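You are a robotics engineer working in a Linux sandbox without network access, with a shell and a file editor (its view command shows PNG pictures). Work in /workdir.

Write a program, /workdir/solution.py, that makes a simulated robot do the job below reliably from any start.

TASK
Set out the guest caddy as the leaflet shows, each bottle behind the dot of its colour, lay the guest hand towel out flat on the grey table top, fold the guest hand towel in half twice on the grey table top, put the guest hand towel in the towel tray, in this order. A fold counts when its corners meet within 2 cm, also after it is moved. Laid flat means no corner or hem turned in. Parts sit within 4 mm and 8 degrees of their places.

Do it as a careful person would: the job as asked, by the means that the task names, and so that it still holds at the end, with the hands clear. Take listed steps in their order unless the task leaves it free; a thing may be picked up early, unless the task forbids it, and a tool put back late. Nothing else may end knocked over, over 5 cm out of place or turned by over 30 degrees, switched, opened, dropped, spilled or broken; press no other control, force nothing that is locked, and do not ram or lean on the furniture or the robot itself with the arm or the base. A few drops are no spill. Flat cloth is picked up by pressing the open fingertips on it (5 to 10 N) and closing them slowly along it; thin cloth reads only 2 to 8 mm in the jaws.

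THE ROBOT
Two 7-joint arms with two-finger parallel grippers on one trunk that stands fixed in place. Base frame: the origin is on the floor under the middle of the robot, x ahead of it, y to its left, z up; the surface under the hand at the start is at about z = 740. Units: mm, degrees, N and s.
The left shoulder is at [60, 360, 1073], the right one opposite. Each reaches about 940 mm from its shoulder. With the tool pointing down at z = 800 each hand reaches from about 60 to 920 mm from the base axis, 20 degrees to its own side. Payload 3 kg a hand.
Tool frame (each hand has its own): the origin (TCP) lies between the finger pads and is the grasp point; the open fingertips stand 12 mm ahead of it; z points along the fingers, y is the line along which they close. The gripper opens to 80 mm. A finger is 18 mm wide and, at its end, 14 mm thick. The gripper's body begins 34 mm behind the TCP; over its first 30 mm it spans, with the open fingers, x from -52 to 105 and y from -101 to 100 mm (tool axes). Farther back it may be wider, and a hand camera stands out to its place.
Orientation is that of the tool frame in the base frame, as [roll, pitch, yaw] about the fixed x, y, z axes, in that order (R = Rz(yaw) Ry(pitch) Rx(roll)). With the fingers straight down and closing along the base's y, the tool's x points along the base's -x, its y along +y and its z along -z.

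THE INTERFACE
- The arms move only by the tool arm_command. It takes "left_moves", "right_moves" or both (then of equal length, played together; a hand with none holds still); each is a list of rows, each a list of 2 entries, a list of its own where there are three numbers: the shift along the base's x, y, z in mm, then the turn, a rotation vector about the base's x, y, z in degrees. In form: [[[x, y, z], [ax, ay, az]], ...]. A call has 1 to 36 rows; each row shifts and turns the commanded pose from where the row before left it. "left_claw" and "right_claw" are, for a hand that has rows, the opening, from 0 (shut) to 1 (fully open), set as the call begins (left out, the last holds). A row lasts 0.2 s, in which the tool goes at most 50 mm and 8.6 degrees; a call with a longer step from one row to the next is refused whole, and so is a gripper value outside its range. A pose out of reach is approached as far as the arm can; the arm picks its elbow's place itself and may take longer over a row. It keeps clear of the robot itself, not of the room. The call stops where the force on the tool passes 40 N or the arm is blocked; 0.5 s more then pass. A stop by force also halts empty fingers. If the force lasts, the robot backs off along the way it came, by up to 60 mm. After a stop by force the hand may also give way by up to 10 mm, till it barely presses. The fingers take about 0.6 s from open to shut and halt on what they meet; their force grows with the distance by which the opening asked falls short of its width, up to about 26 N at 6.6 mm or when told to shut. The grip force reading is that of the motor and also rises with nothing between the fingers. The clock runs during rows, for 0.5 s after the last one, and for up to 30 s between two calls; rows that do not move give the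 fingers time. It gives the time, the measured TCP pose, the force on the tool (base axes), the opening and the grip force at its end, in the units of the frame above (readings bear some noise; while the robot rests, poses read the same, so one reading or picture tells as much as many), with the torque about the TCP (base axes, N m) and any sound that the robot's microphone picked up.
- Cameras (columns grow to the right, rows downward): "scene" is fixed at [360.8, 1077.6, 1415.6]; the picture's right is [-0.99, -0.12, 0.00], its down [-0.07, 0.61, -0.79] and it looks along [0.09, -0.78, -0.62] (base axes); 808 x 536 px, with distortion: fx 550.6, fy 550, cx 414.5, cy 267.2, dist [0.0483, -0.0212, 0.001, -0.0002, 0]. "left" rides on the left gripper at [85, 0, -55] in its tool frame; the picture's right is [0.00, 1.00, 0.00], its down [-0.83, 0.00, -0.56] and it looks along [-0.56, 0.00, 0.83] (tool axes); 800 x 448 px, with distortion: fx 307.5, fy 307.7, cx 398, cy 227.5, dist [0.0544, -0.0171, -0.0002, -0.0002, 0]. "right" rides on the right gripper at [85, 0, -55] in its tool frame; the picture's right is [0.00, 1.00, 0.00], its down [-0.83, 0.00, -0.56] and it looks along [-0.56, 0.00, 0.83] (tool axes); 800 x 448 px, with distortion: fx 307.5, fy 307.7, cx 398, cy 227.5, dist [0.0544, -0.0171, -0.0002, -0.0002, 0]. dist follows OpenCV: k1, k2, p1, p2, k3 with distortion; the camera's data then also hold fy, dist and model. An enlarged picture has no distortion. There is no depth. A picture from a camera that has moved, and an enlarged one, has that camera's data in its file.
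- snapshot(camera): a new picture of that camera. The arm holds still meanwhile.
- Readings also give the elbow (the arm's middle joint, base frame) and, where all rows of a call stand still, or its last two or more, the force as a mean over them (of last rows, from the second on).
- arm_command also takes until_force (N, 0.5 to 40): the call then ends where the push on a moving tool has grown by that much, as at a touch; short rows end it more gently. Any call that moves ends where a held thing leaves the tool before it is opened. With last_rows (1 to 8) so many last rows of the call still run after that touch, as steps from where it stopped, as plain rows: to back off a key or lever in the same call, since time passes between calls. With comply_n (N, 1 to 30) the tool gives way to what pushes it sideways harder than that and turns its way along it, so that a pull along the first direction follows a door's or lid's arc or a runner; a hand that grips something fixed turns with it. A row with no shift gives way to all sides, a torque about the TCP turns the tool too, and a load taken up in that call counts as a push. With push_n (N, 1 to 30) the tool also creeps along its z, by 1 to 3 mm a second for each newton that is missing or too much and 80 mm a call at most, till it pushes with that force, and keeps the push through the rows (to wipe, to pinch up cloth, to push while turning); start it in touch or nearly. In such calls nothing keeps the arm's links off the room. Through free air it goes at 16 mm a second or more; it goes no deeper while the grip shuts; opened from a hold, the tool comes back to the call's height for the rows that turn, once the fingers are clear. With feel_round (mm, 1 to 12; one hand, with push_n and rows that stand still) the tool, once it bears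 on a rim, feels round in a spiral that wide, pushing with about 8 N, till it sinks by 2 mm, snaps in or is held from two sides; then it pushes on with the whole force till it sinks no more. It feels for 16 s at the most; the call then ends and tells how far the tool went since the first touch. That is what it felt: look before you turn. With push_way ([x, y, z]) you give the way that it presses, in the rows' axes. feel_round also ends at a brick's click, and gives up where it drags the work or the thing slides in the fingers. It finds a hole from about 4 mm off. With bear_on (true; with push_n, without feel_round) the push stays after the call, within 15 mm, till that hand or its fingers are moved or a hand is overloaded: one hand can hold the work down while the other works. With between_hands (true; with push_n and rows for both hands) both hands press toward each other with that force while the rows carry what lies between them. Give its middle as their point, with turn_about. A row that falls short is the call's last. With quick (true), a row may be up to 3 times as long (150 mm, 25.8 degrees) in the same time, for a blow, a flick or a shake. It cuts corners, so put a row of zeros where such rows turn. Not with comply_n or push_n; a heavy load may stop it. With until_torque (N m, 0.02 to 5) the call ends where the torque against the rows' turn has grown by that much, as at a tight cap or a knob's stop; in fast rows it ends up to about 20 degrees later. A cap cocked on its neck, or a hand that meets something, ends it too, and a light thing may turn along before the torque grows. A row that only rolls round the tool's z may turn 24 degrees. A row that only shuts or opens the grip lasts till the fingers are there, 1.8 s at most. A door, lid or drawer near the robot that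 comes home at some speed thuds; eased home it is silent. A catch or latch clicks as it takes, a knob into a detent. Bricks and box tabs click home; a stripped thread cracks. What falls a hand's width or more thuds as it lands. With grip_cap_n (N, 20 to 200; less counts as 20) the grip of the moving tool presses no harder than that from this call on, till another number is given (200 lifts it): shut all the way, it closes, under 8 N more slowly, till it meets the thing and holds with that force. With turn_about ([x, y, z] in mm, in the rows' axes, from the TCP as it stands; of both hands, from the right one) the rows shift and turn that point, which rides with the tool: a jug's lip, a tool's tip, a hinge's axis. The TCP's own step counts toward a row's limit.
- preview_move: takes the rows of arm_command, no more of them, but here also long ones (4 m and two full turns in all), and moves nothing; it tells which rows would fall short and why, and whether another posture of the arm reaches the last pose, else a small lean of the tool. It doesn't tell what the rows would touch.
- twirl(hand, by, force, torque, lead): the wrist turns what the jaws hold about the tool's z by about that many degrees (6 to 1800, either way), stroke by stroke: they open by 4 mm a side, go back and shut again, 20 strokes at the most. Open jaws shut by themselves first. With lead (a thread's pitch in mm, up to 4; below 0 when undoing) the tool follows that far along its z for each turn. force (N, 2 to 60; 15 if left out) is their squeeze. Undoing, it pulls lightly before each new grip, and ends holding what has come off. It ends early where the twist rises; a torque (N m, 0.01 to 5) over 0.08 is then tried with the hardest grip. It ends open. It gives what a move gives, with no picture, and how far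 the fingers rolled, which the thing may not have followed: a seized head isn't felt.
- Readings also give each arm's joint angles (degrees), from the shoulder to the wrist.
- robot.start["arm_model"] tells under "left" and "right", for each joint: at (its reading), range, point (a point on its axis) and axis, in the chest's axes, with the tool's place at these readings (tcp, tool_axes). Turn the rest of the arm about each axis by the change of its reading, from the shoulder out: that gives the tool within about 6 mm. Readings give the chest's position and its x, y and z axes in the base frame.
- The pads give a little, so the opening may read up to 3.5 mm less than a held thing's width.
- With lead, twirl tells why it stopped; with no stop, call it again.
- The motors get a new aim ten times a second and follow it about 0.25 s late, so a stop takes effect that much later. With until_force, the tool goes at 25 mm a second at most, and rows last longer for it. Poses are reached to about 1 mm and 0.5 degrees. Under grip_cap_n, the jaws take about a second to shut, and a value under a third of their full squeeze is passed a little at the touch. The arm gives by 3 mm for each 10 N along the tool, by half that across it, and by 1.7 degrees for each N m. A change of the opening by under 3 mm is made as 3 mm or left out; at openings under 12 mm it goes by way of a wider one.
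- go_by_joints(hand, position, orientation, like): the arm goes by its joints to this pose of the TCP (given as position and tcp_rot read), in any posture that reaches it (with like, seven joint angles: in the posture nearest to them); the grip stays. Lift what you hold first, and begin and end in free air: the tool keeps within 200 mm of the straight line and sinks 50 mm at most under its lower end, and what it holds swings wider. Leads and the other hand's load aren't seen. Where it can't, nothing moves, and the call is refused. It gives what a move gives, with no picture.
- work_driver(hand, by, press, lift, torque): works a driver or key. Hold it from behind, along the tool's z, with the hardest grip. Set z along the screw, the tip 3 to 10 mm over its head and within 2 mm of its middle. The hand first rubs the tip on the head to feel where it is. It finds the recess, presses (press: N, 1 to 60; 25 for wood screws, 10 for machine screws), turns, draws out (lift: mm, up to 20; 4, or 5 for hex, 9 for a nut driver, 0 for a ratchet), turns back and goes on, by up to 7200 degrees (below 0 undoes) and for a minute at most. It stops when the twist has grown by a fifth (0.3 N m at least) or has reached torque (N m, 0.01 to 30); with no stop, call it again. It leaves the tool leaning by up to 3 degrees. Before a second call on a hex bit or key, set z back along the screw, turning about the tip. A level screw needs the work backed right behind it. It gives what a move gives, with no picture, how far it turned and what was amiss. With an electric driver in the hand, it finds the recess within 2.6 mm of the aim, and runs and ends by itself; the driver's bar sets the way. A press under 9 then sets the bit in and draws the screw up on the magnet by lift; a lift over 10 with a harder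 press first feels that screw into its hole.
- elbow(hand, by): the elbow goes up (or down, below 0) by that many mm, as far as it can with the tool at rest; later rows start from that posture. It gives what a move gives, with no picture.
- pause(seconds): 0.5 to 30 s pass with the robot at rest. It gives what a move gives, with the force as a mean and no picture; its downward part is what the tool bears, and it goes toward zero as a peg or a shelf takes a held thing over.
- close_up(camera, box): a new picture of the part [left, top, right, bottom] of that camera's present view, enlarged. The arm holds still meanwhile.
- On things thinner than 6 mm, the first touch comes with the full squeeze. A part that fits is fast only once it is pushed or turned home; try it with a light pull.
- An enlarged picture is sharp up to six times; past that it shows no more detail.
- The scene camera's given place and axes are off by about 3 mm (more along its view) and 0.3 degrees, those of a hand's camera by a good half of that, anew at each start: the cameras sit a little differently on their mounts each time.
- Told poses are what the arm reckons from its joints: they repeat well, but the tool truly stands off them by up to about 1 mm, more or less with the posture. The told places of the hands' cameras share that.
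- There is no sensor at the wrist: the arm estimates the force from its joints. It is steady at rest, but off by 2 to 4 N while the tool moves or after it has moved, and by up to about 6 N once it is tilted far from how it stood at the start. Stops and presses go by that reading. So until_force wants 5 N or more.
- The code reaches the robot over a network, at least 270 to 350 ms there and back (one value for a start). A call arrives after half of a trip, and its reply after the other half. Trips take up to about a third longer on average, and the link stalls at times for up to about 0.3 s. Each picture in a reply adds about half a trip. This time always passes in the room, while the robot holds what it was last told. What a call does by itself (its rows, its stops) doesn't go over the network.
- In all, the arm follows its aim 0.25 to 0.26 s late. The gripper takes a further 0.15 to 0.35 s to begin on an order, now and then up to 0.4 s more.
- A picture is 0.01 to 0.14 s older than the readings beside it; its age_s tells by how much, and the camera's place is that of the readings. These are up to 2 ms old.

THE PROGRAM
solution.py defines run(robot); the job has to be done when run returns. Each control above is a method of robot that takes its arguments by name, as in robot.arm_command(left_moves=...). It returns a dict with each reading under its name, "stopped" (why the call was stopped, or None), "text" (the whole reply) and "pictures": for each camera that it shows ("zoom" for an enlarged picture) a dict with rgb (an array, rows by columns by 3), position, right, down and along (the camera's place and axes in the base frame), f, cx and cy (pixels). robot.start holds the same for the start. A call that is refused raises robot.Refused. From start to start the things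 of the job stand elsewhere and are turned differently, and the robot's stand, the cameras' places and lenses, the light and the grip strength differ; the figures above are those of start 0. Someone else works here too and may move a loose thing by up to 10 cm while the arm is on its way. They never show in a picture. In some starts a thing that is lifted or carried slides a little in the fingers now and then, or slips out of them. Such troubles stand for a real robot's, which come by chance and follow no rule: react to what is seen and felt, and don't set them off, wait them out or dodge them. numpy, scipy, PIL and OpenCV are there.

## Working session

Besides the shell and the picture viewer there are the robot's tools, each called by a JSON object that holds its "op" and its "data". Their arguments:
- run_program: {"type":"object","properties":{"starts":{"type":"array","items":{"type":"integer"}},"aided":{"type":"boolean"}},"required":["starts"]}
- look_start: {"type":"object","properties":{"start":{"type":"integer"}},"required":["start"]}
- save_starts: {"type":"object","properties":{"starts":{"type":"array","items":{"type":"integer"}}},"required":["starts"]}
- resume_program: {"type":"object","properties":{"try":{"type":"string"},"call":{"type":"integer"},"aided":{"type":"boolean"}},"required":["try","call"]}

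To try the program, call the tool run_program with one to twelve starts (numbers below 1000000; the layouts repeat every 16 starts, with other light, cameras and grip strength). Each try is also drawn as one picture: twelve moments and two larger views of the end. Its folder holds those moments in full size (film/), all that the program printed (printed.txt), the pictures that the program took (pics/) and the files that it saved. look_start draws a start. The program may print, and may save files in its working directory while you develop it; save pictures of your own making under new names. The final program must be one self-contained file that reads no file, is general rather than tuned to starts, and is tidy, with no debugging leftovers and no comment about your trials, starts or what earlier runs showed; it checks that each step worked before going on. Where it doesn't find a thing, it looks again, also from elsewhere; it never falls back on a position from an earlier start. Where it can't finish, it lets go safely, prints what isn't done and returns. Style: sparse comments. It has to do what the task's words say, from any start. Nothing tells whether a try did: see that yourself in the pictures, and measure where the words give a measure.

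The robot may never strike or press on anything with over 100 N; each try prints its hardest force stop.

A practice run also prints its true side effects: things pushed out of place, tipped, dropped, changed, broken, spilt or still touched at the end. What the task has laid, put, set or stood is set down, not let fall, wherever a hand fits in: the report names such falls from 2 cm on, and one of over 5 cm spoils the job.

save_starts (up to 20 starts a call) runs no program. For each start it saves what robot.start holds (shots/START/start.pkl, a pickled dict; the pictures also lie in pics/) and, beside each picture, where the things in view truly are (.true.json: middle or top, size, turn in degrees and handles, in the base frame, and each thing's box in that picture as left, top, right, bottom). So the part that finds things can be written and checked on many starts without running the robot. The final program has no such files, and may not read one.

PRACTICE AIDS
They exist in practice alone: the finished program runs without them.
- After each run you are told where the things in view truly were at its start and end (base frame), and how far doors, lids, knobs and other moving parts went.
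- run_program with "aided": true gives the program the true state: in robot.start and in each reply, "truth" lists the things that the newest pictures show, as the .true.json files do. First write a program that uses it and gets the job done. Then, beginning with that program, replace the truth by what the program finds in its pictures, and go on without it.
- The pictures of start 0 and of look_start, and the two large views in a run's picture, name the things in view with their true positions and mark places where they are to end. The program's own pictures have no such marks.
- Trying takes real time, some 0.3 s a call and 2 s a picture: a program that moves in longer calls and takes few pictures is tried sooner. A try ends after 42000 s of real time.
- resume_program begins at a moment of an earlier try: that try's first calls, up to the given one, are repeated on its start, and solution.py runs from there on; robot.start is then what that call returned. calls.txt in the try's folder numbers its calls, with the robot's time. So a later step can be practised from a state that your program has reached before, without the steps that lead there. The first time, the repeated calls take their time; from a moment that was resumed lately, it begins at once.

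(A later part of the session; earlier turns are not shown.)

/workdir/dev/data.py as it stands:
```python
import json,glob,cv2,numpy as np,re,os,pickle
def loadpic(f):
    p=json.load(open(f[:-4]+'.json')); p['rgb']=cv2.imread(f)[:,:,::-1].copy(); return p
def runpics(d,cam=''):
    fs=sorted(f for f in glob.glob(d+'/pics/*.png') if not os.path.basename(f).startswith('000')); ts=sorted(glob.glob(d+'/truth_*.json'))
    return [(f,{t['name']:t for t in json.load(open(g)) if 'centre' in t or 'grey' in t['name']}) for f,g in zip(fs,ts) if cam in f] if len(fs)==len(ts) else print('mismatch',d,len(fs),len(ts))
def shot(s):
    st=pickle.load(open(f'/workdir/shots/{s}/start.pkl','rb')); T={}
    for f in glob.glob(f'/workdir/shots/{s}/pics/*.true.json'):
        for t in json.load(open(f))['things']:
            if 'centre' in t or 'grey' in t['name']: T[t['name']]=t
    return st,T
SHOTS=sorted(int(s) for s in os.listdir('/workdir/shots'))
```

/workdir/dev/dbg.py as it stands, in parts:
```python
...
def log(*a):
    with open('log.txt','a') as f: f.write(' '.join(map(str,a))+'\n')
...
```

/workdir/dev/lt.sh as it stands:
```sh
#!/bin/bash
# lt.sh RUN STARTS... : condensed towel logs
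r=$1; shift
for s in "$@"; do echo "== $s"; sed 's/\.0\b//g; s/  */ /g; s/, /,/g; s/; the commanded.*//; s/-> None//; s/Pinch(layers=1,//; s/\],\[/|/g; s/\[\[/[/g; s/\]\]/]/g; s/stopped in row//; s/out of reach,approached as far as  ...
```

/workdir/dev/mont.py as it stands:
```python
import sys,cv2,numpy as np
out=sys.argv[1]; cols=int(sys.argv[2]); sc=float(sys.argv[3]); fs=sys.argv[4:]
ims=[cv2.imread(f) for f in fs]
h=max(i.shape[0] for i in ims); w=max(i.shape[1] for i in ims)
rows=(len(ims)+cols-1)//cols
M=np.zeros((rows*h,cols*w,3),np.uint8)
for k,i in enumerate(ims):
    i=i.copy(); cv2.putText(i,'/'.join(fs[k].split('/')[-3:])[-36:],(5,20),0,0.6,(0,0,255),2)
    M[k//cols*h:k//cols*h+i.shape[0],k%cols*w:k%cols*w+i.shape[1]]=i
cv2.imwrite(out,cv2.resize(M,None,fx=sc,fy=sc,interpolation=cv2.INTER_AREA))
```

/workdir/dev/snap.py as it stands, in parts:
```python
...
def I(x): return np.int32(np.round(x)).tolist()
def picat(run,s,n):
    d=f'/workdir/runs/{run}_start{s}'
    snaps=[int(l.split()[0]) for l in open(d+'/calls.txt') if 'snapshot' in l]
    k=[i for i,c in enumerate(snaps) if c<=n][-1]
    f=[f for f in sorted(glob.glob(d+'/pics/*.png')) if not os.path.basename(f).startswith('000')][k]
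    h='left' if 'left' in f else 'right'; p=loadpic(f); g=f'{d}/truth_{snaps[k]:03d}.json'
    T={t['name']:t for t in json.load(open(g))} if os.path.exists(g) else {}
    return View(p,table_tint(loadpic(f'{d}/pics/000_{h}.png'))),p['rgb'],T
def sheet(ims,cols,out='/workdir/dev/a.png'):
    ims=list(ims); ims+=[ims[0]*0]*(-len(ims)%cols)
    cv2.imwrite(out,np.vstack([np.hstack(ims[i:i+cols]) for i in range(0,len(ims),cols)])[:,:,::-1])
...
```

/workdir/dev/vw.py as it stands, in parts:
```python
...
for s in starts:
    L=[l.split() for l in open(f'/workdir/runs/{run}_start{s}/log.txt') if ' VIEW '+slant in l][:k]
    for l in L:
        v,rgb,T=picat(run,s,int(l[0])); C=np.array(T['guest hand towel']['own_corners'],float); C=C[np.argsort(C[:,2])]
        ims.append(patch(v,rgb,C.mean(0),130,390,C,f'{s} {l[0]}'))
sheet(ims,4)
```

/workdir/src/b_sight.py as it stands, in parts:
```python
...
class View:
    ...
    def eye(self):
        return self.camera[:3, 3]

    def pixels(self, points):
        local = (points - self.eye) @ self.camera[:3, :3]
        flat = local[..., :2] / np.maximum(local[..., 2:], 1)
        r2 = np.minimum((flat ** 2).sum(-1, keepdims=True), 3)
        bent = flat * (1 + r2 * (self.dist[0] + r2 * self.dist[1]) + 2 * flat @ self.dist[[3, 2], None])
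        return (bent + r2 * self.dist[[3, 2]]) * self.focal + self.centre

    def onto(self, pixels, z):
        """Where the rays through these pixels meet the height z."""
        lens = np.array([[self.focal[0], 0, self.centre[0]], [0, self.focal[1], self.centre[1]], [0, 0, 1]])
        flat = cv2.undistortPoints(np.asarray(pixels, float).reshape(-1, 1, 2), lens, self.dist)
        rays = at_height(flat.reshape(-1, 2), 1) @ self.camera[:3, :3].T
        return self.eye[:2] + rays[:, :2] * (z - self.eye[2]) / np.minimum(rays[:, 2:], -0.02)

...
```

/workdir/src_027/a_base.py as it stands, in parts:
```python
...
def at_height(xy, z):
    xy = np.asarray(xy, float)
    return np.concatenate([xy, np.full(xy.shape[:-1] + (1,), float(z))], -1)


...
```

View /workdir/dev/a.png

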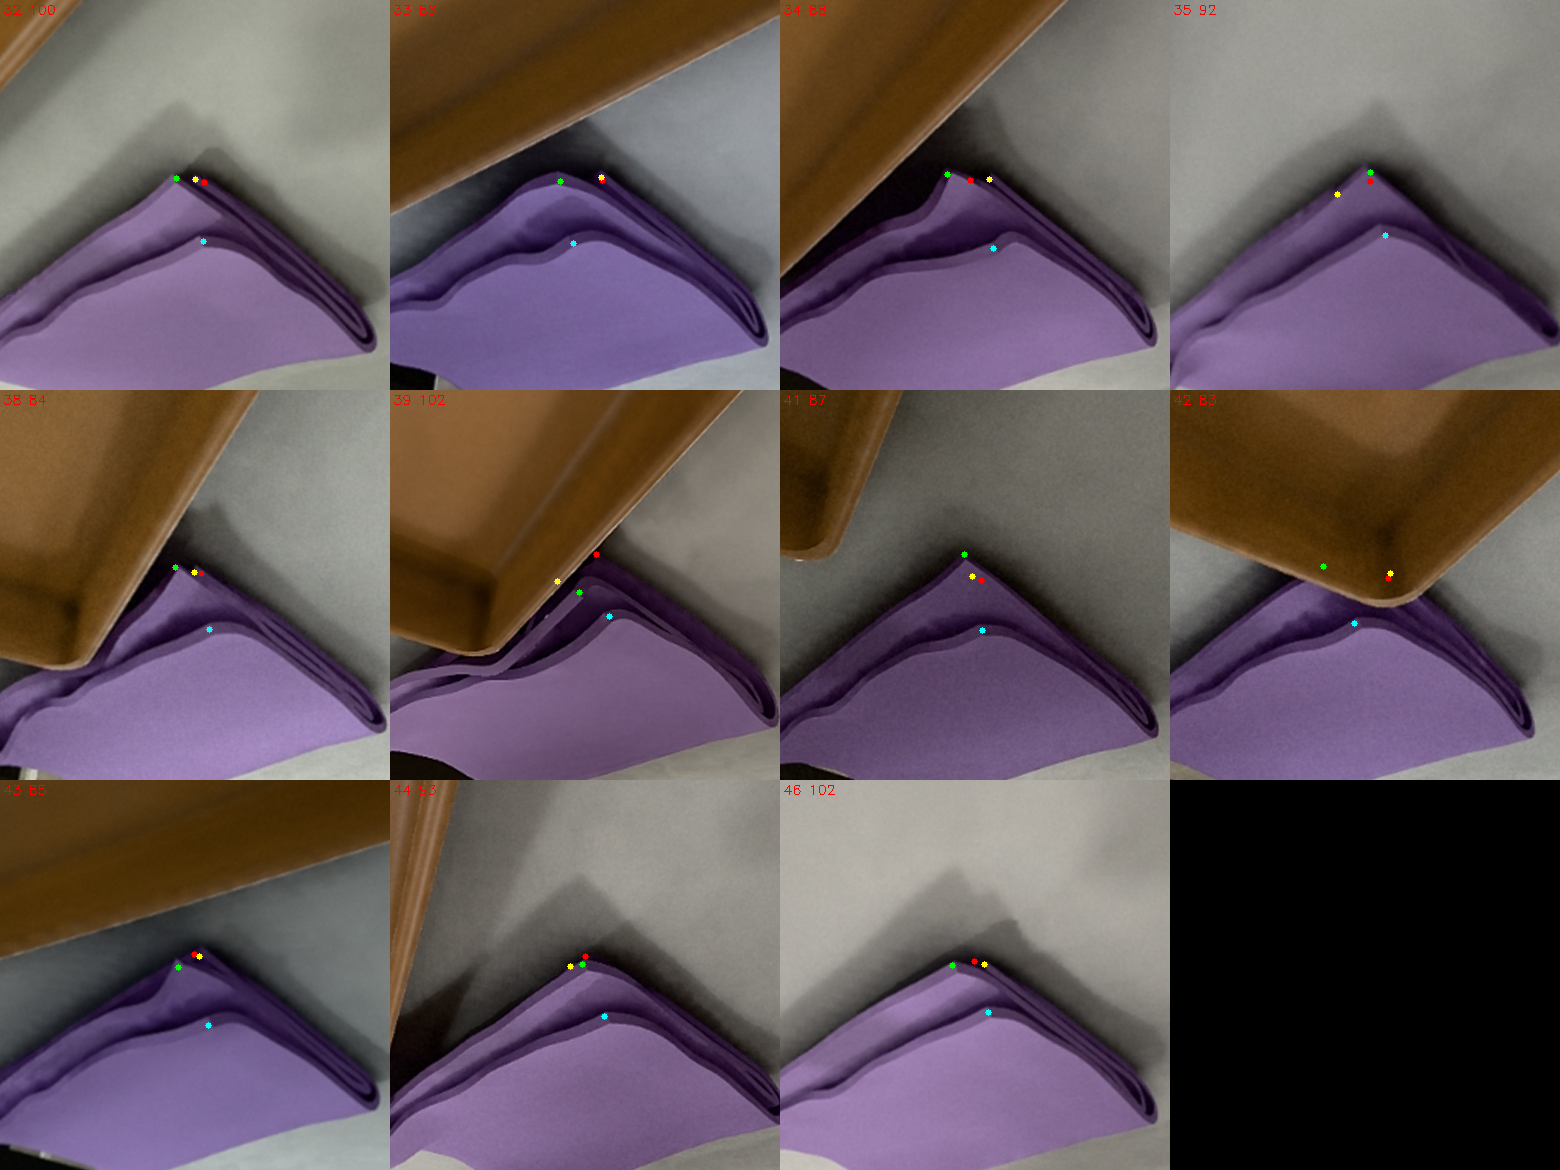

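```bash
cd /workdir; for r in 027 028; do for d in runs/${r}_start*; do s=${d##*start}; grep -h "ERR1\|ERR2\|sight 25\|pinch.*L2" $d/log.txt | sed "s/^/$r $s /; s/, /,/g; s/\],\[/|/g" | cut -c1-190 | awk '/ERR1/{e=$0} /sight/{j=$0} /pinch/{p=$0} /ERR2/{print e; print "     " substr(j,index(j,"jaw")); print "     " substr($0,index($0,"ERR2"),70)}'; done; done | grep -v "^$" | head -90
```

```text
027 16 165.1 ERR1 12 [1,6,13] [0,11,17] [209,300,208,299] 1
     jaw [[[16,5,11|8,5,-19]|]] [14.0,13.3]
     ERR2 19 ([[0,0,3|4,6,9|-4,15,14|-6,-1,28]],16) [204,156,206,143] ([-2,
027 18 140.1 ERR1 20 [0,15,10] [14,21,5] [208,312,208,301] 1
     jaw [[[9,-1,14]|[-3,0,-10]]] [4.4,3.6]
     ERR2 None ([[0,0,3|-296,7,3|-21,14,8|-311,7,13]],311) [202,299,200,291
027 19 146.5 ERR1 18 [-7,5,8] [-8,11,6] [194,305,207,303] 1
     jaw [[[11,2,15|12,-1,-4]|]] [5.3,6.7]
     ERR2 29 ([[0,0,3|-8,6,8|4,11,12|3,-18,31]],29) [208,156,212,144] ([0,-
027 23 146.9 ERR1 22 [-2,11,14] [9,25,11] [210,304,202,301] 1
     jaw [[[13,3,13|19,-1,-6]|]] [6.3,5.7]
     ERR2 19 ([[0,0,3|-1,12,9|0,14,15|-15,9,31]],17) [207,151,205,143] ([-4
027 25 236.5 ERR1 36 [-2,7,4] [-4,9,9] [195,300,204,300] 1
     jaw [[[14,3,9|10,0,-24]|]] [6.8,5.1]
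     ERR2 26 ([[0,0,3|-3,7,6|2,16,9|3,-8,27]],24) [208,161,206,145] ([3,-1]
027 26 129.6 ERR1 15 [3,11,9] [-3,15,18] [209,304,206,299] 1
     jaw [[[11,2,1|10,0,-10]|]] [5.7,10.8]
     ERR2 34 ([[0,0,3|3,11,7|8,9,12|-1,-12,27]],23) [205,155,206,147] ([-44
027 27 132.8 ERR1 22 [-8,19,2] [12,27,12] [203,310,202,300] 1
     jaw [[|[16,4,12|27,-9,-8]]] [5.0,6.5]
     ERR2 23 ([[0,0,3|-8,19,5|8,15,11|-12,9,33]],21) [205,153,206,143] ([-1
027 28 150.5 ERR1 20 [2,13,10] [5,17,15] [205,307,209,302] 1
     jaw [[[12,1,6|10,1,-12]|]] [5.8,5.0]
     ERR2 22 ([[0,0,3|3,13,7|14,14,9|-7,11,25]],22) [204,152,212,143] ([-1,
028 32 170.6 ERR1 34 24 16 [0,6,5] [1,12,13] [210,299,207,299] 1 far -1
     jaw [[[12,2,12|11,5,-24]|]] [6.6,10.0]
     ERR2 54 18 20 ([[0,0,3|2,7,8|2,17,15|-3,-2,28]],19) [206,159,205,145] 
028 33 123.2 ERR1 34 14 14 [2,6,14] [1,14,15] [210,300,210,299] 1 far -3
     jaw [[[22,4,3|8,2,-32]|]] [6.7,8.7]
     ERR2 60 36 26 ([[0,0,3|4,6,8|0,24,20|-11,6,30]],24) [209,161,202,150] 
028 33 623.3 ERR1 34 14 17 [-2,11,10] [12,15,7] [211,305,207,303] 1 far 0
     jaw [[[-5,1,14|9,-1,-5]|]] [6.2,6.2]
     ERR2 48 10 24 ([[0,0,3|-1,11,8|5,19,13|-13,6,31]],21) [208,158,206,149
028 34 136.9 ERR1 34 8 6 [8,1,10] [-4,4,17] [209,295,210,299] 1 far -2
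     jaw [[[30,3,8|19,11,-11]|]] [10.0,10.0]
     ERR2 48 36 28 ([[0,0,3|9,0,8|7,19,17|5,-5,35]],24) [209,161,208,146] (
028 34 499.5 ERR1 34 14 33 [2,6,8] [-31,-19,3] [219,295,210,300] 1 far 4
     jaw [[[30,9,-5|0,14,30]|]] [8.2,9.6]
     ERR2 60 36 63 ([[0,0,3|4,7,6|5,42,10|-42,-22,52]],77) [205,158,216,135
028 34 857.5 ERR1 43 8 58 [-57,9,16] [-41,12,18] [198,295,207,302] 1 far -30
     jaw [[[26,11,5|-31,-2,-18]|]] [8.4,10.8]
     ERR2 60 36 26 ([[0,0,3|-2,9,11|-38,22,15|1,-7,29]],49) [209,161,209,14
028 35 136.4 ERR1 43 8 16 [-10,6,5] [7,16,10] [210,302,208,303] 1 far -1
     jaw [[[21,18,9|25,-2,-28]|]] [7.0,8.6]
     ERR2 54 36 13 ([[0,0,3|-10,7,7|7,7,9|3,-4,28]],17) [209,155,212,145] (
028 38 128.3 ERR1 34 24 13 [3,8,7] [2,15,14] [209,305,209,300] 1 far -1
     jaw [[[3,2,13|5,3,-23]|]] [6.8,8.1]
     ERR2 60 10 20 ([[0,0,3|2,7,9|3,17,14|2,-1,30]],18) [209,160,207,147] (
028 39 171.0 ERR1 34 8 18 [-20,4,6] [-3,11,6] [207,296,205,299] 1 far 1
     jaw [[[25,5,-2|18,3,-15]|]] [8.5,9.0]
     ERR2 60 36 18 ([[0,0,3|-16,5,9|2,11,29|1,-5,30]],20) [211,156,207,149]
028 39 928.7 ERR1 34 14 54 [-47,2,33] [-96,13,12] [201,299,206,300] 1 far -33
     jaw [[[13,1,11]|]] [4.6,8.5]
     ERR2 54 18 3 ([[0,0,3|-2,0,9|-137,-38,13|0,0,15]],144) [206,141,206,14
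028 41 130.3 ERR1 43 14 12 [2,7,9] [6,13,18] [206,302,209,300] 1 far -14
     jaw [[|[11,2,12|13,5,-23]]] [13.0,7.0]
     ERR2 48 18 21 ([[0,0,3|3,8,8|11,20,12|1,2,29]],23) [213,160,210,144] (
028 41 903.7 ERR1 28 24 12 [-3,0,6] [1,14,8] [205,295,205,300] 1 far 10
     jaw [[[6,2,6|5,2,-2]|]] [8.5,8.5]
     ERR2 54 10 15 ([[0,0,4|-3,1,10|8,4,23|8,-7,26]],13) [213,154,213,152] 
028 42 125.3 ERR1 34 8 13 [1,6,18] [1,12,12] [208,302,211,299] 1 far -5
     jaw [[[12,3,13|10,10,-20]|]] [6.8,9.6]
     ERR2 48 18 21 ([[0,0,3|6,7,9|-5,31,14|-7,13,28]],31) [211,161,210,147]
028 42 606.2 ERR1 34 14 25 [3,3,9] [14,17,12] [210,295,211,302] 1 far 11
     jaw [[[3,3,-23|-6,3,12]|]] [6.2,7.4]
     ERR2 60 10 21 ([[0,0,3|2,3,10|4,13,16|-8,-3,28]],20) [208,155,206,147]
028 43 126.7 ERR1 34 14 7 [4,4,10] [1,8,15] [211,300,210,300] 1 far -4
     jaw [[|[27,7,8|18,12,-11]]] [12.5,11.4]
     ERR2 48 36 19 ([[0,0,3|5,3,9|4,12,19|0,-7,32]],19) [207,157,208,144] (
028 43 673.2 ERR1 34 14 18 [0,7,12] [14,15,14] [212,302,209,301] 1 far 0
     jaw [[|[28,13,1|18,-1,10]]] [12.0,5.1]
     ERR2 54 36 24 ([[0,0,3|1,8,8|10,15,15|3,-15,20]],30) [204,161,213,148]
028 44 143.0 ERR1 34 24 12 [-9,5,5] [3,11,6] [209,298,202,301] 1 far -4
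     jaw [[[10,2,12|4,10,-25]|]] [7.0,9.8]
     ERR2 60 18 19 ([[0,0,3|-3,5,9|8,10,19|2,-7,29]],17) [207,156,209,143] 
028 44 903.0 ERR1 34 24 24 [1,8,9] [14,19,5] [211,306,210,303] 1 far 4
     jaw [[[4,3,14|14,11,-24]|]] [6.2,10.1]
     ERR2 60 18 22 ([[0,0,3|1,8,8|7,18,19|-11,3,29]],23) [206,160,208,144] 
028 46 171.6 ERR1 28 8 4 [4,0,5] [-1,3,6] [209,295,210,300] 1 far 18
     jaw [[[12,3,11|14,4,-1]|]] [9.5,10.4]
     ERR2 60 18 23 ([[0,0,3|5,0,8|6,18,21|4,-2,29]],20) [210,162,206,151] (
028 46 854.1 ERR1 28 24 17 [-1,2,10] [0,17,20] [201,300,201,301] 1 far 9
     jaw [[[11,1,7|9,0,-5]|]] [5.6,14.6]
     ERR2 48 18 21 ([[0,0,3|-2,3,8|-33,30,10|1,-14,16]],57) [205,163,202,14
```

```bash
cd /workdir; cat > dev/vw2.py <<'E'
from snap import *
import re
run=sys.argv[1]; slant=sys.argv[2]; starts=sys.argv[3].split(','); k=int(sys.argv[4]) if len(sys.argv)>4 else 1
ims=[]
for s in starts:
    L=[l.split() for l in open(f'/workdir/runs/{run}_start{s}/log.txt') if ' VIEW '+slant in l][:k]
    for l in L:
        v,rgb,T=picat(run,s,int(l[0])); C=np.array(T['guest hand towel']['own_corners'],float); C=C[np.argsort(C[:,2])]
        c=C.mean(0); g=np.stack(np.meshgrid(c[1]+60-np.arange(0,230,.6),c[0]+50-np.arange(0,280,.6)),-1)[...,::-1]
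        im=cv2.remap(rgb,np.float32(v.pixels(at_height(g,764))),None,cv2.INTER_CUBIC)
        im=np.uint8(255*(im/255.)**.7)
        for m,col in zip(C,[(255,0,0),(255,255,0),(0,255,0),(0,255,255)]):
            q=v.onto(v.pixels(m),764)[0]; cv2.circle(im,(I((c[1]+60-q[1])/.6),I((c[0]+50-q[0])/.6)),3,col,-1)
        cv2.drawMarker(im,(I((c[1]+60-v.eye[1])/.6),I((c[0]+50-v.eye[0])/.6)),(255,255,255))
        cv2.putText(im,f'{s} {l[0]}',(3,14),0,.45,(255,0,0),1); ims.append(im)
sheet(ims,4)
E
cd dev; python vw2.py 028 0 32,33,34,35,38,41,44,46 1
```

```text
(no output)
```

View /workdir/dev/a.png

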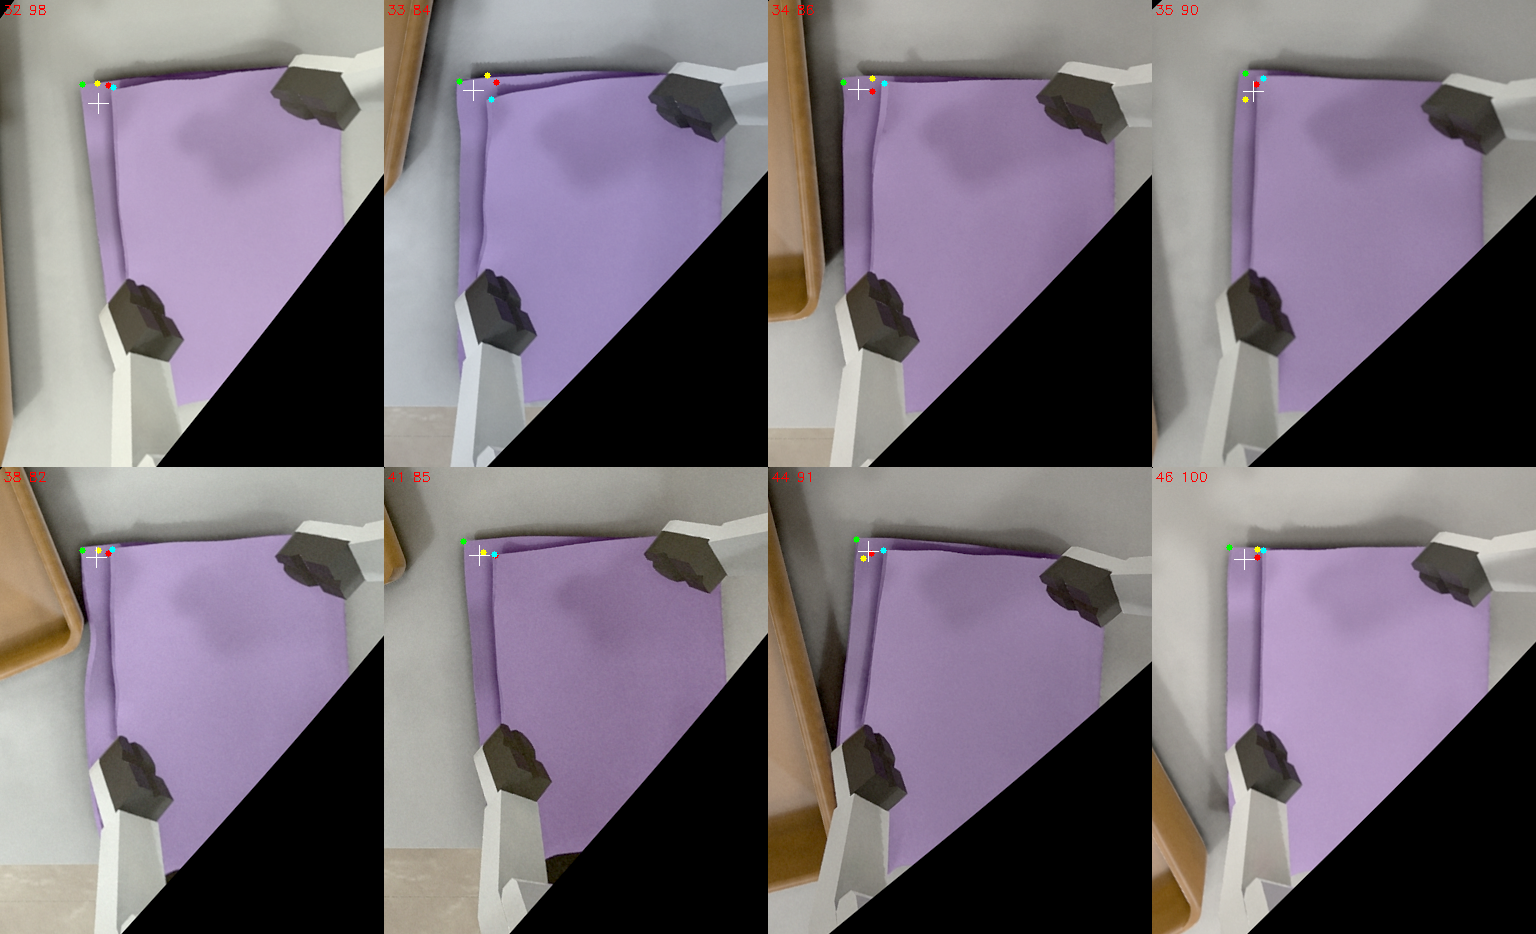

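```bash
cd /workdir; for s in 32 35 38 42; do echo == $s; grep -h "look a\|hems\|pinch\|pleat\|shake\|drag\|put_down\|draw_taut" runs/028_start$s/log.txt | awk '$2>350 || /hems/' | sed 's/\[\[.*\]\] / /; s/, /,/g; s/ pitch.*//; s/c1.0 gap//; s/\[(\[.*//' | cut -c1-75 | paste -sd'|' | sed 's/|\([0-9]* [0-9.]* look\)/\n\1/g; s/  */ /g' | cut -c1-230; done; ls runs/028_start32 | head -5; ls runs/028_start32/pics | wc -l
```

```text
== 32
 hems 23:4.5 3-:6.2 -3:6.7 3-:6.7| hems 23:5.5 3-:6.2 2-:6.5 --:6.7
163 371.3 look a0.26 [212,159,211,158] 0.27 773.0| hems 2-:7.6 --:7.8 -2:8.0 --:8.3|169 386.4 pleat -> True [16.6] |176 413.3 shake_out -> None 
178 417.1 look a0.21 False 0.2 811.0| hems --:7.7 --:8.0 -0:8.1 --:9.0|185 436.3 pinch -> False L1 d28 [None,None] [None,None]
190 450.4 look a0.21 [97,182,166,213] 0.21 798.0| hems --:6.8 --:7.9 -0:8.0 --:8.5|200 474.1 pinch -> True L1 d38 [3.8,5.5] |209 495.7 put_down -> False 
211 499.6 look a0.18 False 0.19 805.0| hems -0:7.3 03:7.6 -0:7.7 0-:8.2|218 518.5 pinch -> False L1 d28 [None,None] [None,None]
222 530.0 look a0.19 [197,102,164,153] 0.19 806.0| hems -0:6.7 03:7.4 -0:7.7 0-:8.4|229 551.2 pinch -> False L1 d38 [None,None] [None,None]
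233 565.4 look a0.19 [123,169,160,158] 0.19 808.0| hems -0:7.3 03:7.6 -0:7.9 0-:8.5|246 594.4 pinch -> True L1 d51 [15.8,4.8] |255 619.2 put_down -> False 
257 623.9 look a0.27 [212,170,208,138] 0.27 795.0| hems --:7.9 --:8.1 --:8.4 1-:8.5|263 641.5 pleat -> True [7.3] |269 661.9 shake_out -> None 
271 665.7 look a0.35 False 0.36 803.0
273 667.4 look a0.35 False 0.36 803.0| hems 10:6.7 10:6.8 2-:7.9 --:7.9|283 691.8 pinch -> True L1 d43 [3.1,15.1] |286 703.7 draw_taut 112.35 -> 171.63 |293 726.2 put_down -> False 
295 730.1 look a0.31 False 0.31 789.0| hems 03:7.3 -2:7.5 --:7.8 --:7.9|302 748.3 pinch -> False L1 d43 [None,None] [None,None]
306 760.6 look a0.31 False 0.31 790.0| hems --:6.8 -2:7.2 -2:7.2 --:7.5|315 781.5 pinch -> True L1 d32 [6.1,6.6] |318 790.1 draw_taut 118.84 -> 138.83 
326 816.8 look a0.59 False 0.59 779.0| hems 23:3.1 2-:5.6 -2:6.0 -2:6.2|335 839.5 pinch -> True L1 d43 [4.6,5.0] |337 845.7 draw_taut 114.85 -> 124.88 
345 871.8 look a0.89 [366,297,370,308] 0.89 766.0| hems 10:3.5 --:5.8 -1:6.1 1-:6.1|351 888.6 pleat -> True [4.8] |355 897.1 drag -> True 
359 901.7 look a0.77 [361,250,349,307] 0.78 775.0
== 35
 hems 23:5.0 3-:6.5 23:6.8 3-:7.0
158 352.5 look a0.26 [221,145,206,152] 0.25 782.0| hems --:7.5 --:7.7 --:8.2 --:8.3|164 368.7 pleat -> True [7.0] |169 387.4 shake_out -> None 
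171 391.3 look a0.36 False 0.36 786.0| hems --:6.8 -3:6.9 1-:6.9 3-:7.4|181 417.0 pinch -> True L1 d34 [5.1,6.2] |184 430.0 draw_taut 118.57 -> 188.51 
194 461.5 look a0.56 False 0.55 775.0| hems --:8.8 --:9.0 1-:15.9 -1:16.0|204 485.9 pinch -> True L1 d43 [4.7,9.8] |207 494.0 draw_taut 110.00 -> 110.00 
219 525.2 look a0.87 [367,297,362,297] 0.88 762.0| hems 10:3.0 --:5.1 0-:5.5 -0:5.6|225 540.9 pleat -> True [4.7] |229 550.4 drag -> True 
233 555.2 look a0.61 False 0.61 780.0| hems --:3.5 0-:4.3 --:6.0 --:6.1|244 582.0 pinch -> False L1 d28 [4.7,0.0] 
247 593.6 look a0.58 False 0.59 778.0| hems --:4.5 --:5.6 --:5.9 0-:6.1|256 616.2 pinch -> True L1 d32 [5.9,5.5] |258 622.2 draw_taut 112.25 -> 119.83 
269 652.5 look a0.84 [329,300,365,298] 0.85 773.0| hems 10:3.0 --:4.4 -1:5.6 -0:5.6|275 672.1 pleat -> True [7.0] |279 680.7 drag -> True 
281 683.9 look a0.59 [272,236,276,301] 0.6 786.0
283 685.8 look a0.59 [272,236,276,302] 0.6 786.0| hems --:3.5 -1:3.9 0-:4.4 --:5.6|292 708.3 pinch -> True L1 d34 [4.7,5.1] |294 715.7 draw_taut 122.00 -> 142.68 
303 743.5 look a0.85 [344,300,349,306] 0.86 766.0| hems 10:3.2 --:4.7 -1:5.5 -0:5.5|309 759.5 pleat -> True [4.7] |313 768.5 drag -> True 
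315 771.9 look a0.57 [246,241,272,304] 0.56 781.0| hems --:2.8 0-:3.8 -1:5.0 --:5.5|324 793.9 pinch -> True L1 d28 [6.6,5.1] |330 813.1 put_down -> False 
333 824.0 look a0.57 [225,251,280,282] 0.57 780.0| hems 0-:4.0 10:5.4 --:5.6 0-:6.1|342 846.7 pinch -> True L1 d34 [6.6,5.5] |344 854.0 draw_taut 110.00 -> 133.37 
353 881.9 look a0.76 [281,296,363,319] 0.77 763.0
== 38
 hems 23:5.0 3-:6.2 --:6.9 23:6.9| hems --:7.6 --:7.9 --:8.1 --:8.1|154 366.2 pleat -> True [16.1] |161 387.9 shake_out -> None 
165 401.3 look a0.27 False 0.27 786.0| hems -3:6.8 -3:7.3 --:7.4 --:7.8|174 428.3 pinch -> True L1 d28 [3.4,2.3] |176 440.9 draw_taut 110.00 -> 175.12 
185 469.4 look a0.47 False 0.48 775.0| hems 0-:5.3 -0:5.7 --:6.2 --:6.2|194 492.5 pinch -> True L1 d43 [5.7,8.6] |196 502.7 draw_taut 122.00 -> 166.59 
205 532.9 look a0.76 [299,227,333,385] 0.76 773.0| hems -2:6.3 2-:6.8 0-:8.8 -0:8.8|214 554.8 pinch -> True L1 d34 [4.2,4.9] |216 560.8 draw_taut 113.01 -> 121.10 
224 584.6 look a0.67 [301,301,251,316] 0.65 774.0| hems 0-:3.9 0-:5.6 -0:5.7 --:6.1|233 606.3 pinch -> True L1 d43 [4.7,9.6] |236 614.8 draw_taut 122.00 -> 143.21 
246 647.5 look a0.77 [300,333,293,311] 0.77 767.0| hems 0-:3.3 10:3.7 --:4.4 --:5.6|255 669.2 pinch -> True L1 d28 [5.7,6.2] |258 676.5 draw_taut 122.00 -> 134.22 
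269 706.2 look a0.82 [306,384,266,347] 0.8 775.0| hems -0:4.4 2-:5.7 --:5.8 0-:5.8|278 727.2 pinch -> True L1 d34 [6.5,3.6] |281 735.0 draw_taut 110.00 -> 117.11 
292 764.8 look a0.94 [413,298,401,261] 0.94 766.0
== 42
 hems 23:5.2 3-:6.9 -3:7.1 23:7.1| hems --:7.3 --:7.8 --:8.0 --:8.5|159 371.7 shake_out -> None 
163 384.4 look a0.34 [258,126,238,205] 0.35 791.0| hems 31:6.1 --:6.9 31:7.4 31:7.7|172 404.4 pinch -> True L1 d34 [2.5,4.0] |175 418.3 draw_taut 111.29 -> 187.61 
183 443.8 look a0.43 False 0.43 784.0| hems 30:6.0 -3:6.1 3-:6.2 -0:6.4|192 465.4 pinch -> True L1 d34 [4.3,3.1] |194 477.0 draw_taut 122.00 -> 186.70 
203 504.8 look a0.87 [402,217,422,298] 0.88 770.0| hems 0-:4.6 30:4.9 -0:5.3 0-:5.3|212 526.6 pinch -> True L1 d43 [5.0,5.3] |214 532.9 draw_taut 122.00 -> 133.51 
224 558.1 look a1.00 [414,298,417,292] 1.0 748.0|235 578.5 pinch -> True L1 d34 [4.7,4.7] |261 628.7 pinch -> True L2 d60 c0.3 gap[7.4,7.8] |290 690.3 pinch -> True L4 d62 c-0.5 gap[16.1] |311 734.6 pinch -> True L4 d62 c-0.5 gap[
calls.txt
film
film.png
log.txt
pics
104
```

```bash
cd /workdir; cat > dev/lk.py <<'E'
from snap import *
run=sys.argv[1]; t0=float(sys.argv[3]); k=int(sys.argv[4]); ims=[]
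for s in sys.argv[2].split(','):
    L=[l.split() for l in open(f'/workdir/runs/{run}_start{s}/log.txt') if ' look a' in l]
    L=[l for l in L if float(l[1])>t0][:k]; row=[]
    for l in L:
        v,rgb,T=picat(run,s,int(l[0])); C=np.array(T['guest hand towel']['own_corners'],float) if 'guest hand towel' in T else np.zeros((4,3))
        c=C.mean(0); st=3.2; g=np.stack(np.meshgrid(c[1]+300-np.arange(0,600,st),c[0]+300-np.arange(0,600,st)),-1)[...,::-1]
        im=cv2.remap(rgb,np.float32(v.pixels(at_height(g,748))),None,cv2.INTER_AREA); im=np.uint8(255*(im/255.)**.8)
        for m,col in zip(C,[(255,0,0),(255,255,0),(0,255,0),(0,255,255)]):
            q=v.onto(v.pixels(m),748)[0]; cv2.circle(im,(I((c[1]+300-q[1])/st),I((c[0]+300-q[0])/st)),2,col,-1)
        cv2.putText(im,f'{s} {l[0]}',(3,14),0,.45,(255,0,0),1); row.append(im)
    ims+=row+[row[0]*0]*(k-len(row))
sheet(ims,k)
E
cd dev; python lk.py 028 32,35,38,39,41,42,44 370 9
```

```text
(no output)
```

View /workdir/dev/a.png

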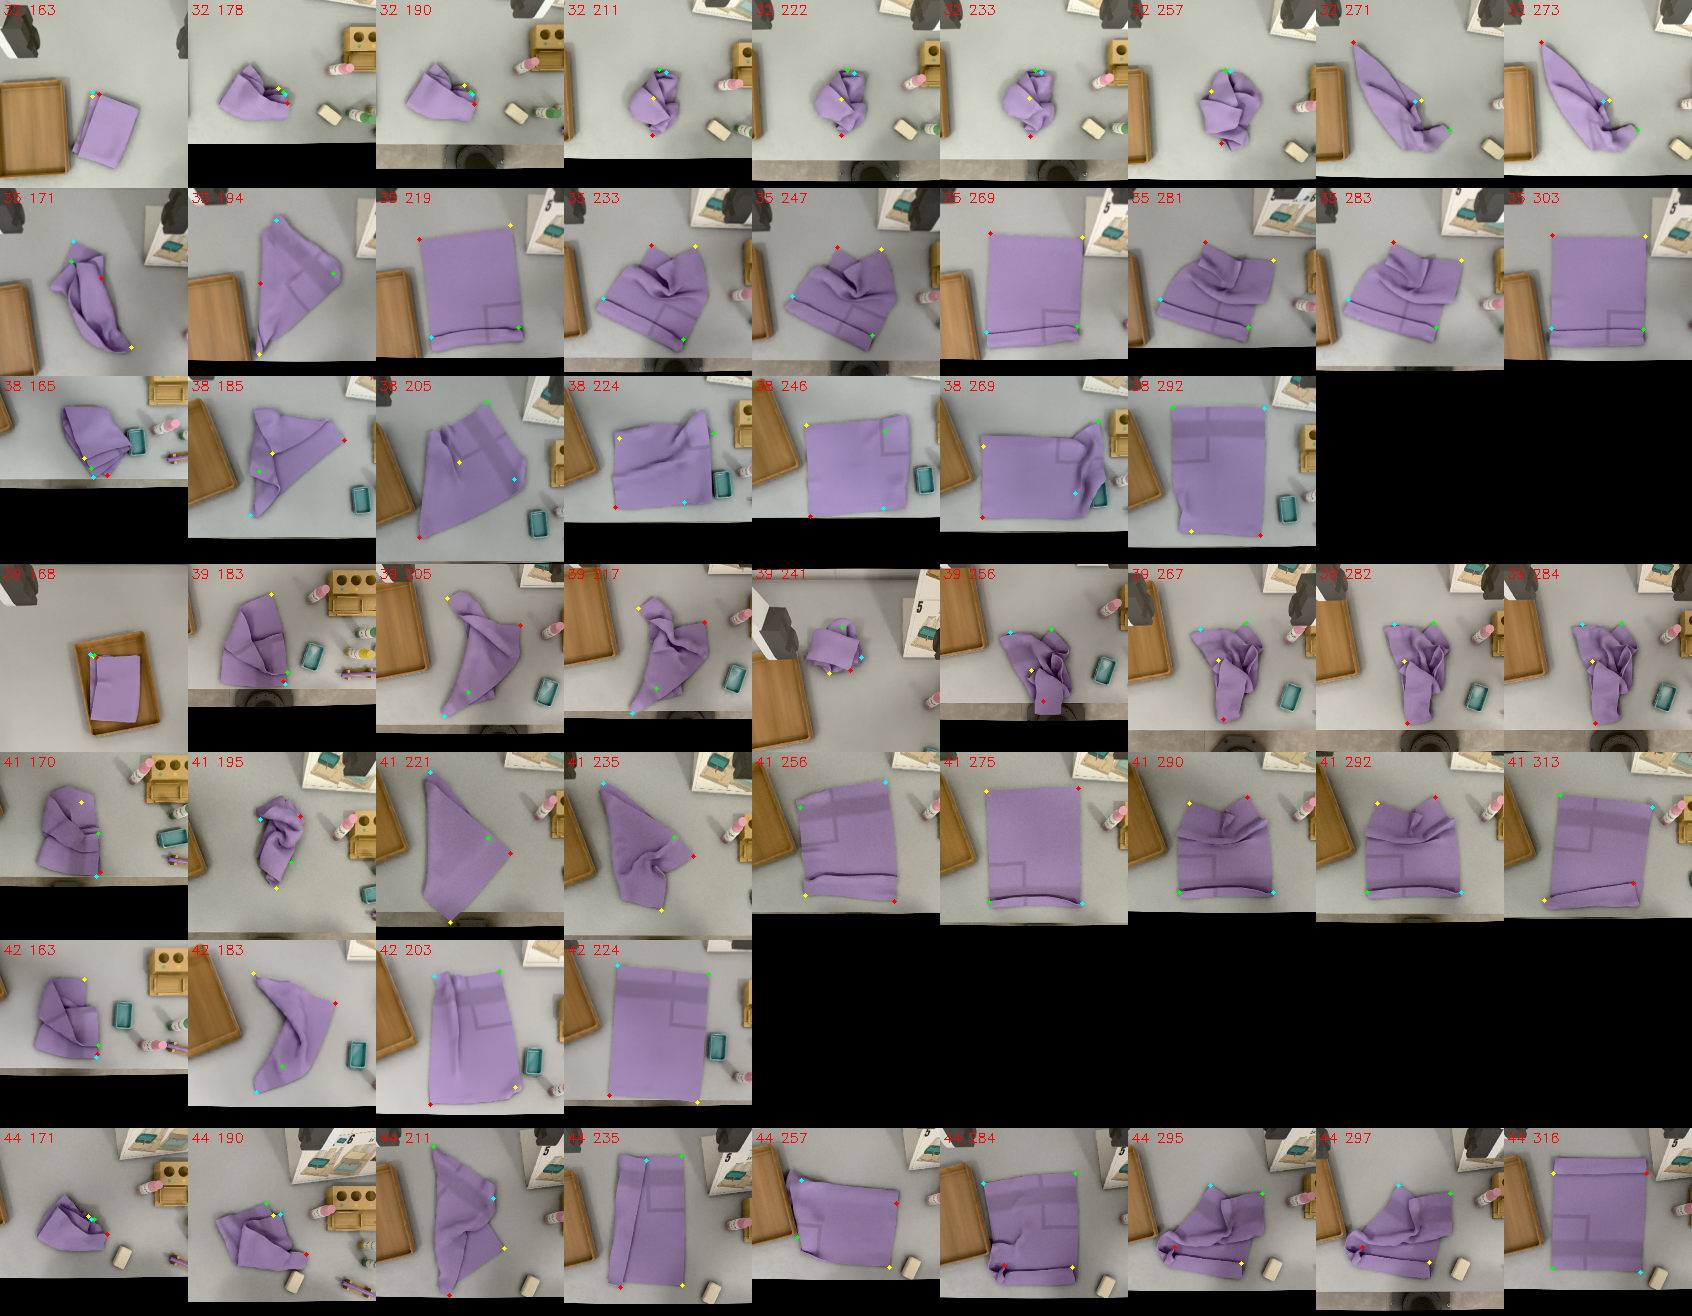

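```bash
cd /workdir; cp -r src src_028; grep -h LAID runs/028_start*/log.txt | cut -c1-90 | head -24; cat dev/faketowel.py; cat dev/w5t.py; ls shots | head -80 | tr '\n' ' '; grep -c . runs/015_start*/calls.txt; for d in runs/015_start*; do tail -1 $d/calls.txt | cut -c1-60; done
```

```text
LAID 28 14 ([(2, [-15, -4, 4]), (3, [15, -4, 1])], 293)
LAID 34 14 ([(2, [10, -23, 0]), (3, [-11, -23, 1])], 274)
LAID 34 24 ([(2, [-1, -9, 6]), (3, [1, -9, 4])], 284)
LAID 34 24 ([(3, [7, -12, 4]), (2, [-7, -12, 0])], 284)
LAID 28 24 ([(0, [-5, -8, 0]), (1, [4, -8, 3])], 288)
LAID 34 14 ([(2, [2, -6, 0]), (3, [-2, -6, 0])], 292)
LAID 28 24 ([(2, [-1, -10, 0]), (3, [1, -10, 10])], 286)
LAID 28 24 ([(3, [-2, -3, 0]), (2, [2, -3, 0])], 293)
LAID 43 8 ([(3, [-3, 0, 0]), (2, [3, 0, 6])], 294)
LAID 43 8 ([(2, [2, -5, 0]), (3, [-2, -5, 1])], 291)
LAID 28 24 ([(3, [1, -11, 0]), (2, [-1, -11, 0])], 286)
LAID 34 14 ([(0, [2, -75, 8]), (1, [-16, -75, 0])], 221)
LAID 28 8 ([(3, [-6, -7, 2]), (2, [6, -7, 1])], 290)
LAID 34 8 ([(0, [-62, 39, 0]), (1, [53, 39, 4])], 290)
LAID 28 24 ([(1, [-5, -9, 6]), (0, [5, -9, 0])], 288)
LAID 34 14 ([(3, [8, -11, 8]), (2, [-8, -11, 0])], 285)
LAID 43 8 ([(2, [-8, -3, 4]), (3, [8, -3, 5])], 292)
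LAID 34 14 ([(2, [-5, -4, 0]), (3, [5, -4, 4])], 293)
LAID 43 14 ([(1, [-2, -10, -1]), (0, [2, -10, 0])], 286)
LAID 34 14 ([(2, [0, -4, 0]), (3, [0, -4, 3])], 290)
LAID 34 24 ([(0, [-2, -4, 0]), (1, [2, -4, 0])], 290)
LAID 34 14 ([(2, [-3, -12, 0]), (3, [3, -12, 5])], 284)
LAID 28 24 ([(3, [-2, -7, 9]), (2, [2, -7, 0])], 291)
LAID 43 24 ([(3, [6, -6, 6]), (2, [-6, -6, 0])], 290)
# smoke test of a towel experiment: python dev/faketowel.py exp.py layouts...
exec(open('/workdir/dev/sites.py').read())
exp=sys.argv[1]
for f in('dbg.py','c3.py'): exec(open('/workdir/dev/'+f).read())
def log(*a):
    if a[0]=='CRASH' or a[0]=='BAD' or VERB: print(*a)
VERB='-v' in sys.argv
for e in exp.split(','): exec(compile(open('/workdir/dev/'+e).read(),e,'exec'))
_Bench=Bench; _follow=Arms.follow
def follow(s,paths,*a,**k):
    for h,ps in paths.items():
        ps=[s.pose(h)]+list(ps)
        for a0,b0 in zip(ps,ps[1:]):
            bad=[p for p in np.linspace(a0,b0,5)[1:] if strain(h,p)==math.inf or crowding(p,50,B.blocks())==math.inf and p[2]>775]
            if bad: log('BAD',[f.name for f in traceback.extract_stack()[-6:-1] if f.name!='g'][-3:],h,bad[0],round(stretch(h,bad[0])),round(bad[0][3]-azimuth(h,bad[0])+45*SIDE[h])); break
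    return _follow(s,paths,*a,**k)
import traceback; Arms.follow=follow
def after(name,fn,before=False):
    f=getattr(Towel,name)
    def g(s,*a,**k):
        if before: fn(s,*a)
        r=f(s,*a,**k)
        if not before: fn(s,*a)
        return r
    setattr(Towel,name,g)
def setp(p): R.poly=np.array(p,float)
after('lay',lambda s,*a:setp(level_quad(s.near,411)))
def pulled(s,st,p,*a):
    if p.layers==1: setp(level_quad(s.far-(207,0),207))
after('take_hem',pulled)
def half(s,st,p,*a):
    if p.layers==2: d=s.sideways; q=level_quad(s.far-(207,0),207); q[q[:,1]*d<s.far[1]*d,1]=s.far[1]; setp(q)
after('fold',half)
def snapshot(s,camera,f=Fake.snapshot):
    r=f(s,camera); p=r['pictures'][camera]; v=View(p); im=np.full((448,800,3),150,np.uint8)
    pts=np.vstack([np.linspace(a,b,30) for a,b in zip(s.poly,np.roll(s.poly,-1,0))]); cv2.fillPoly(im,[np.int32(v.pixels(at_height(pts,746)).clip(-3000,3000))],(125,90,150))
    p['rgb']=np.uint8(im*B.eyes.tint[camera]); c=at_height(np.resize(s.poly,(4,2)),743).tolist()
    SPY.truth['guest hand towel']=dict(own_corners=c,lies_open=1,top_z=750); return r
Fake.snapshot=snapshot
for n in [int(a) for a in sys.argv[2:] if a.isdigit()]:
    Bench=_Bench; R,B=bench(n); R.parts=[]; t=R.T['guest hand towel']; C=np.array(t['own_corners'],float)[:,:2]; a=heading(C[3]-t['centre'][:2]); R.poly=C[3]+np.array([(0,0),(-165,150),(-285,20),(-270,-30),(-190,-50),(-218,-120),(-150,-125),(-60,-50)])@turn(z=a)[:2,:2].T
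    def Bench(robot): B.arms.robot=robot; B.get_bearings=lambda:None; return B
    print('layout',n); run(R); print('  t',round(R.t))
@guarded
def run(robot):
    trace_towel()
    b=Bench(robot); b.find_tray=lambda:0; loose(b); T=Towel(b); T.choose_site(); T.planned=T.sideways
    globals()['spreadof']=lambda C:0
    cycle(T,b)
0 1 10 11 12 13 14 15 16 17 18 19 2 20 21 22 23 24 25 26 27 28 29 3 30 31 32 33 34 35 36 37 38 39 4 40 41 42 43 44 45 46 47 5 54 57 59 6 7 70 73 75 8 9 42
42 38.8 s arm_command
```

```bash
cd /workdir; python dev/mont.py dev/a.png 2 1 shots/4/pics/000_right.png shots/4/pics/000_left.png shots/5/pics/000_right.png shots/5/pics/000_left.png; X="hems\|sight" W=150 dev/lt.sh 028 37 | head -30
```

```text
== 37
5 11.2 choose_site  [ 419.5 -184.7] [ 619.5 -224.7] 1 edge 384 cpu4
7 22.9 look a0.31 [188,193,200,240] [618,-229,743|684,-155,743|655,-57,743|412,-122,750] 0.31 812
 STOP 13 42.8  21 (left hand): the force on the tool changed by as much as was asked
15 51.3 pleat -> True [8.3] [546,-149,763,-180,0,0] 
19 59.5 drag -> True 
22 71.4 look a0.32 [236,200,151,221] [682,-270,743|717,-178,743|653,-93,743|460,-207,752] 0.31 810
 STOP 29 92.1  3 (left hand): the held thing left the tool
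31 95.2 pinch -> True L1 d28 c1 gap[2.9,3.1] [([4.7,2.4],5),([7.2,5.1],0)] pitch[6,24] at[637,-113|476,-198] 
 STOP 33 102.3  10 (left hand): the force on the tool changed by as much as was asked
33 102.3 draw_taut 110.00 -> 121.05 
41 128.3 look a0.99 [411,295,414,293] [834,-365,743|851,-69,743|440,-42,743|425,-335,743] 0.99 770
LAID 28 24 ([(3,[-2,-3,0]),(2,[2,-3,0])],293)
41 128.3 fold  
43 130 fold  
45 131.7 fold  
56 156.5 pinch -> True L1 d28 c1 gap[4.5,3.2] [([4,1.7],6),([4.5,2.3],3)] pitch[0,6] at[448,-68|435,-312] 
 STOP 58 162.4  8 (right hand): the force on the tool changed by as much as was asked
58 162.4 draw_taut 113.38 -> 123.42 
66 187.8 look a0.99 [413,297,413,293] [851,-337,743|846,-39,743|435,-42,743|439,-333,743] 0.98 765
66 187.8 fold  
68 189.6 fold  
70 191.4 fold  
82 219.8 pinch -> True L1 d28 c1 gap[4,2.9] [([8.7,6.5],1),([6.4,4.2],5)] pitch[-36,18] at[812,-49|456,-53] 
85 235.1 draw_taut 122.00 -> 187.52 
96 274 look a0.94 [409,264,427,292] [828,-88,743|829,-316,748|421,-317,747|419,-27,743] 0.92 764
105 295.3 pinch -> True L1 d43 c1 gap[4.5,6.5] [([4.1,1.7],7),([3.7,1.3],2)] pitch[0,0] at[435,-34|438,-305] 
 STOP 107 302.4  14 (left hand): the force on the tool changed by as much as was asked
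107 302.4 draw_taut 122.00 -> 139.85 
115 329 look a0.98 [407,298,403,294] [824,-36,743|830,-330,746|424,-332,749|421,-38,743] 0.98 758
```

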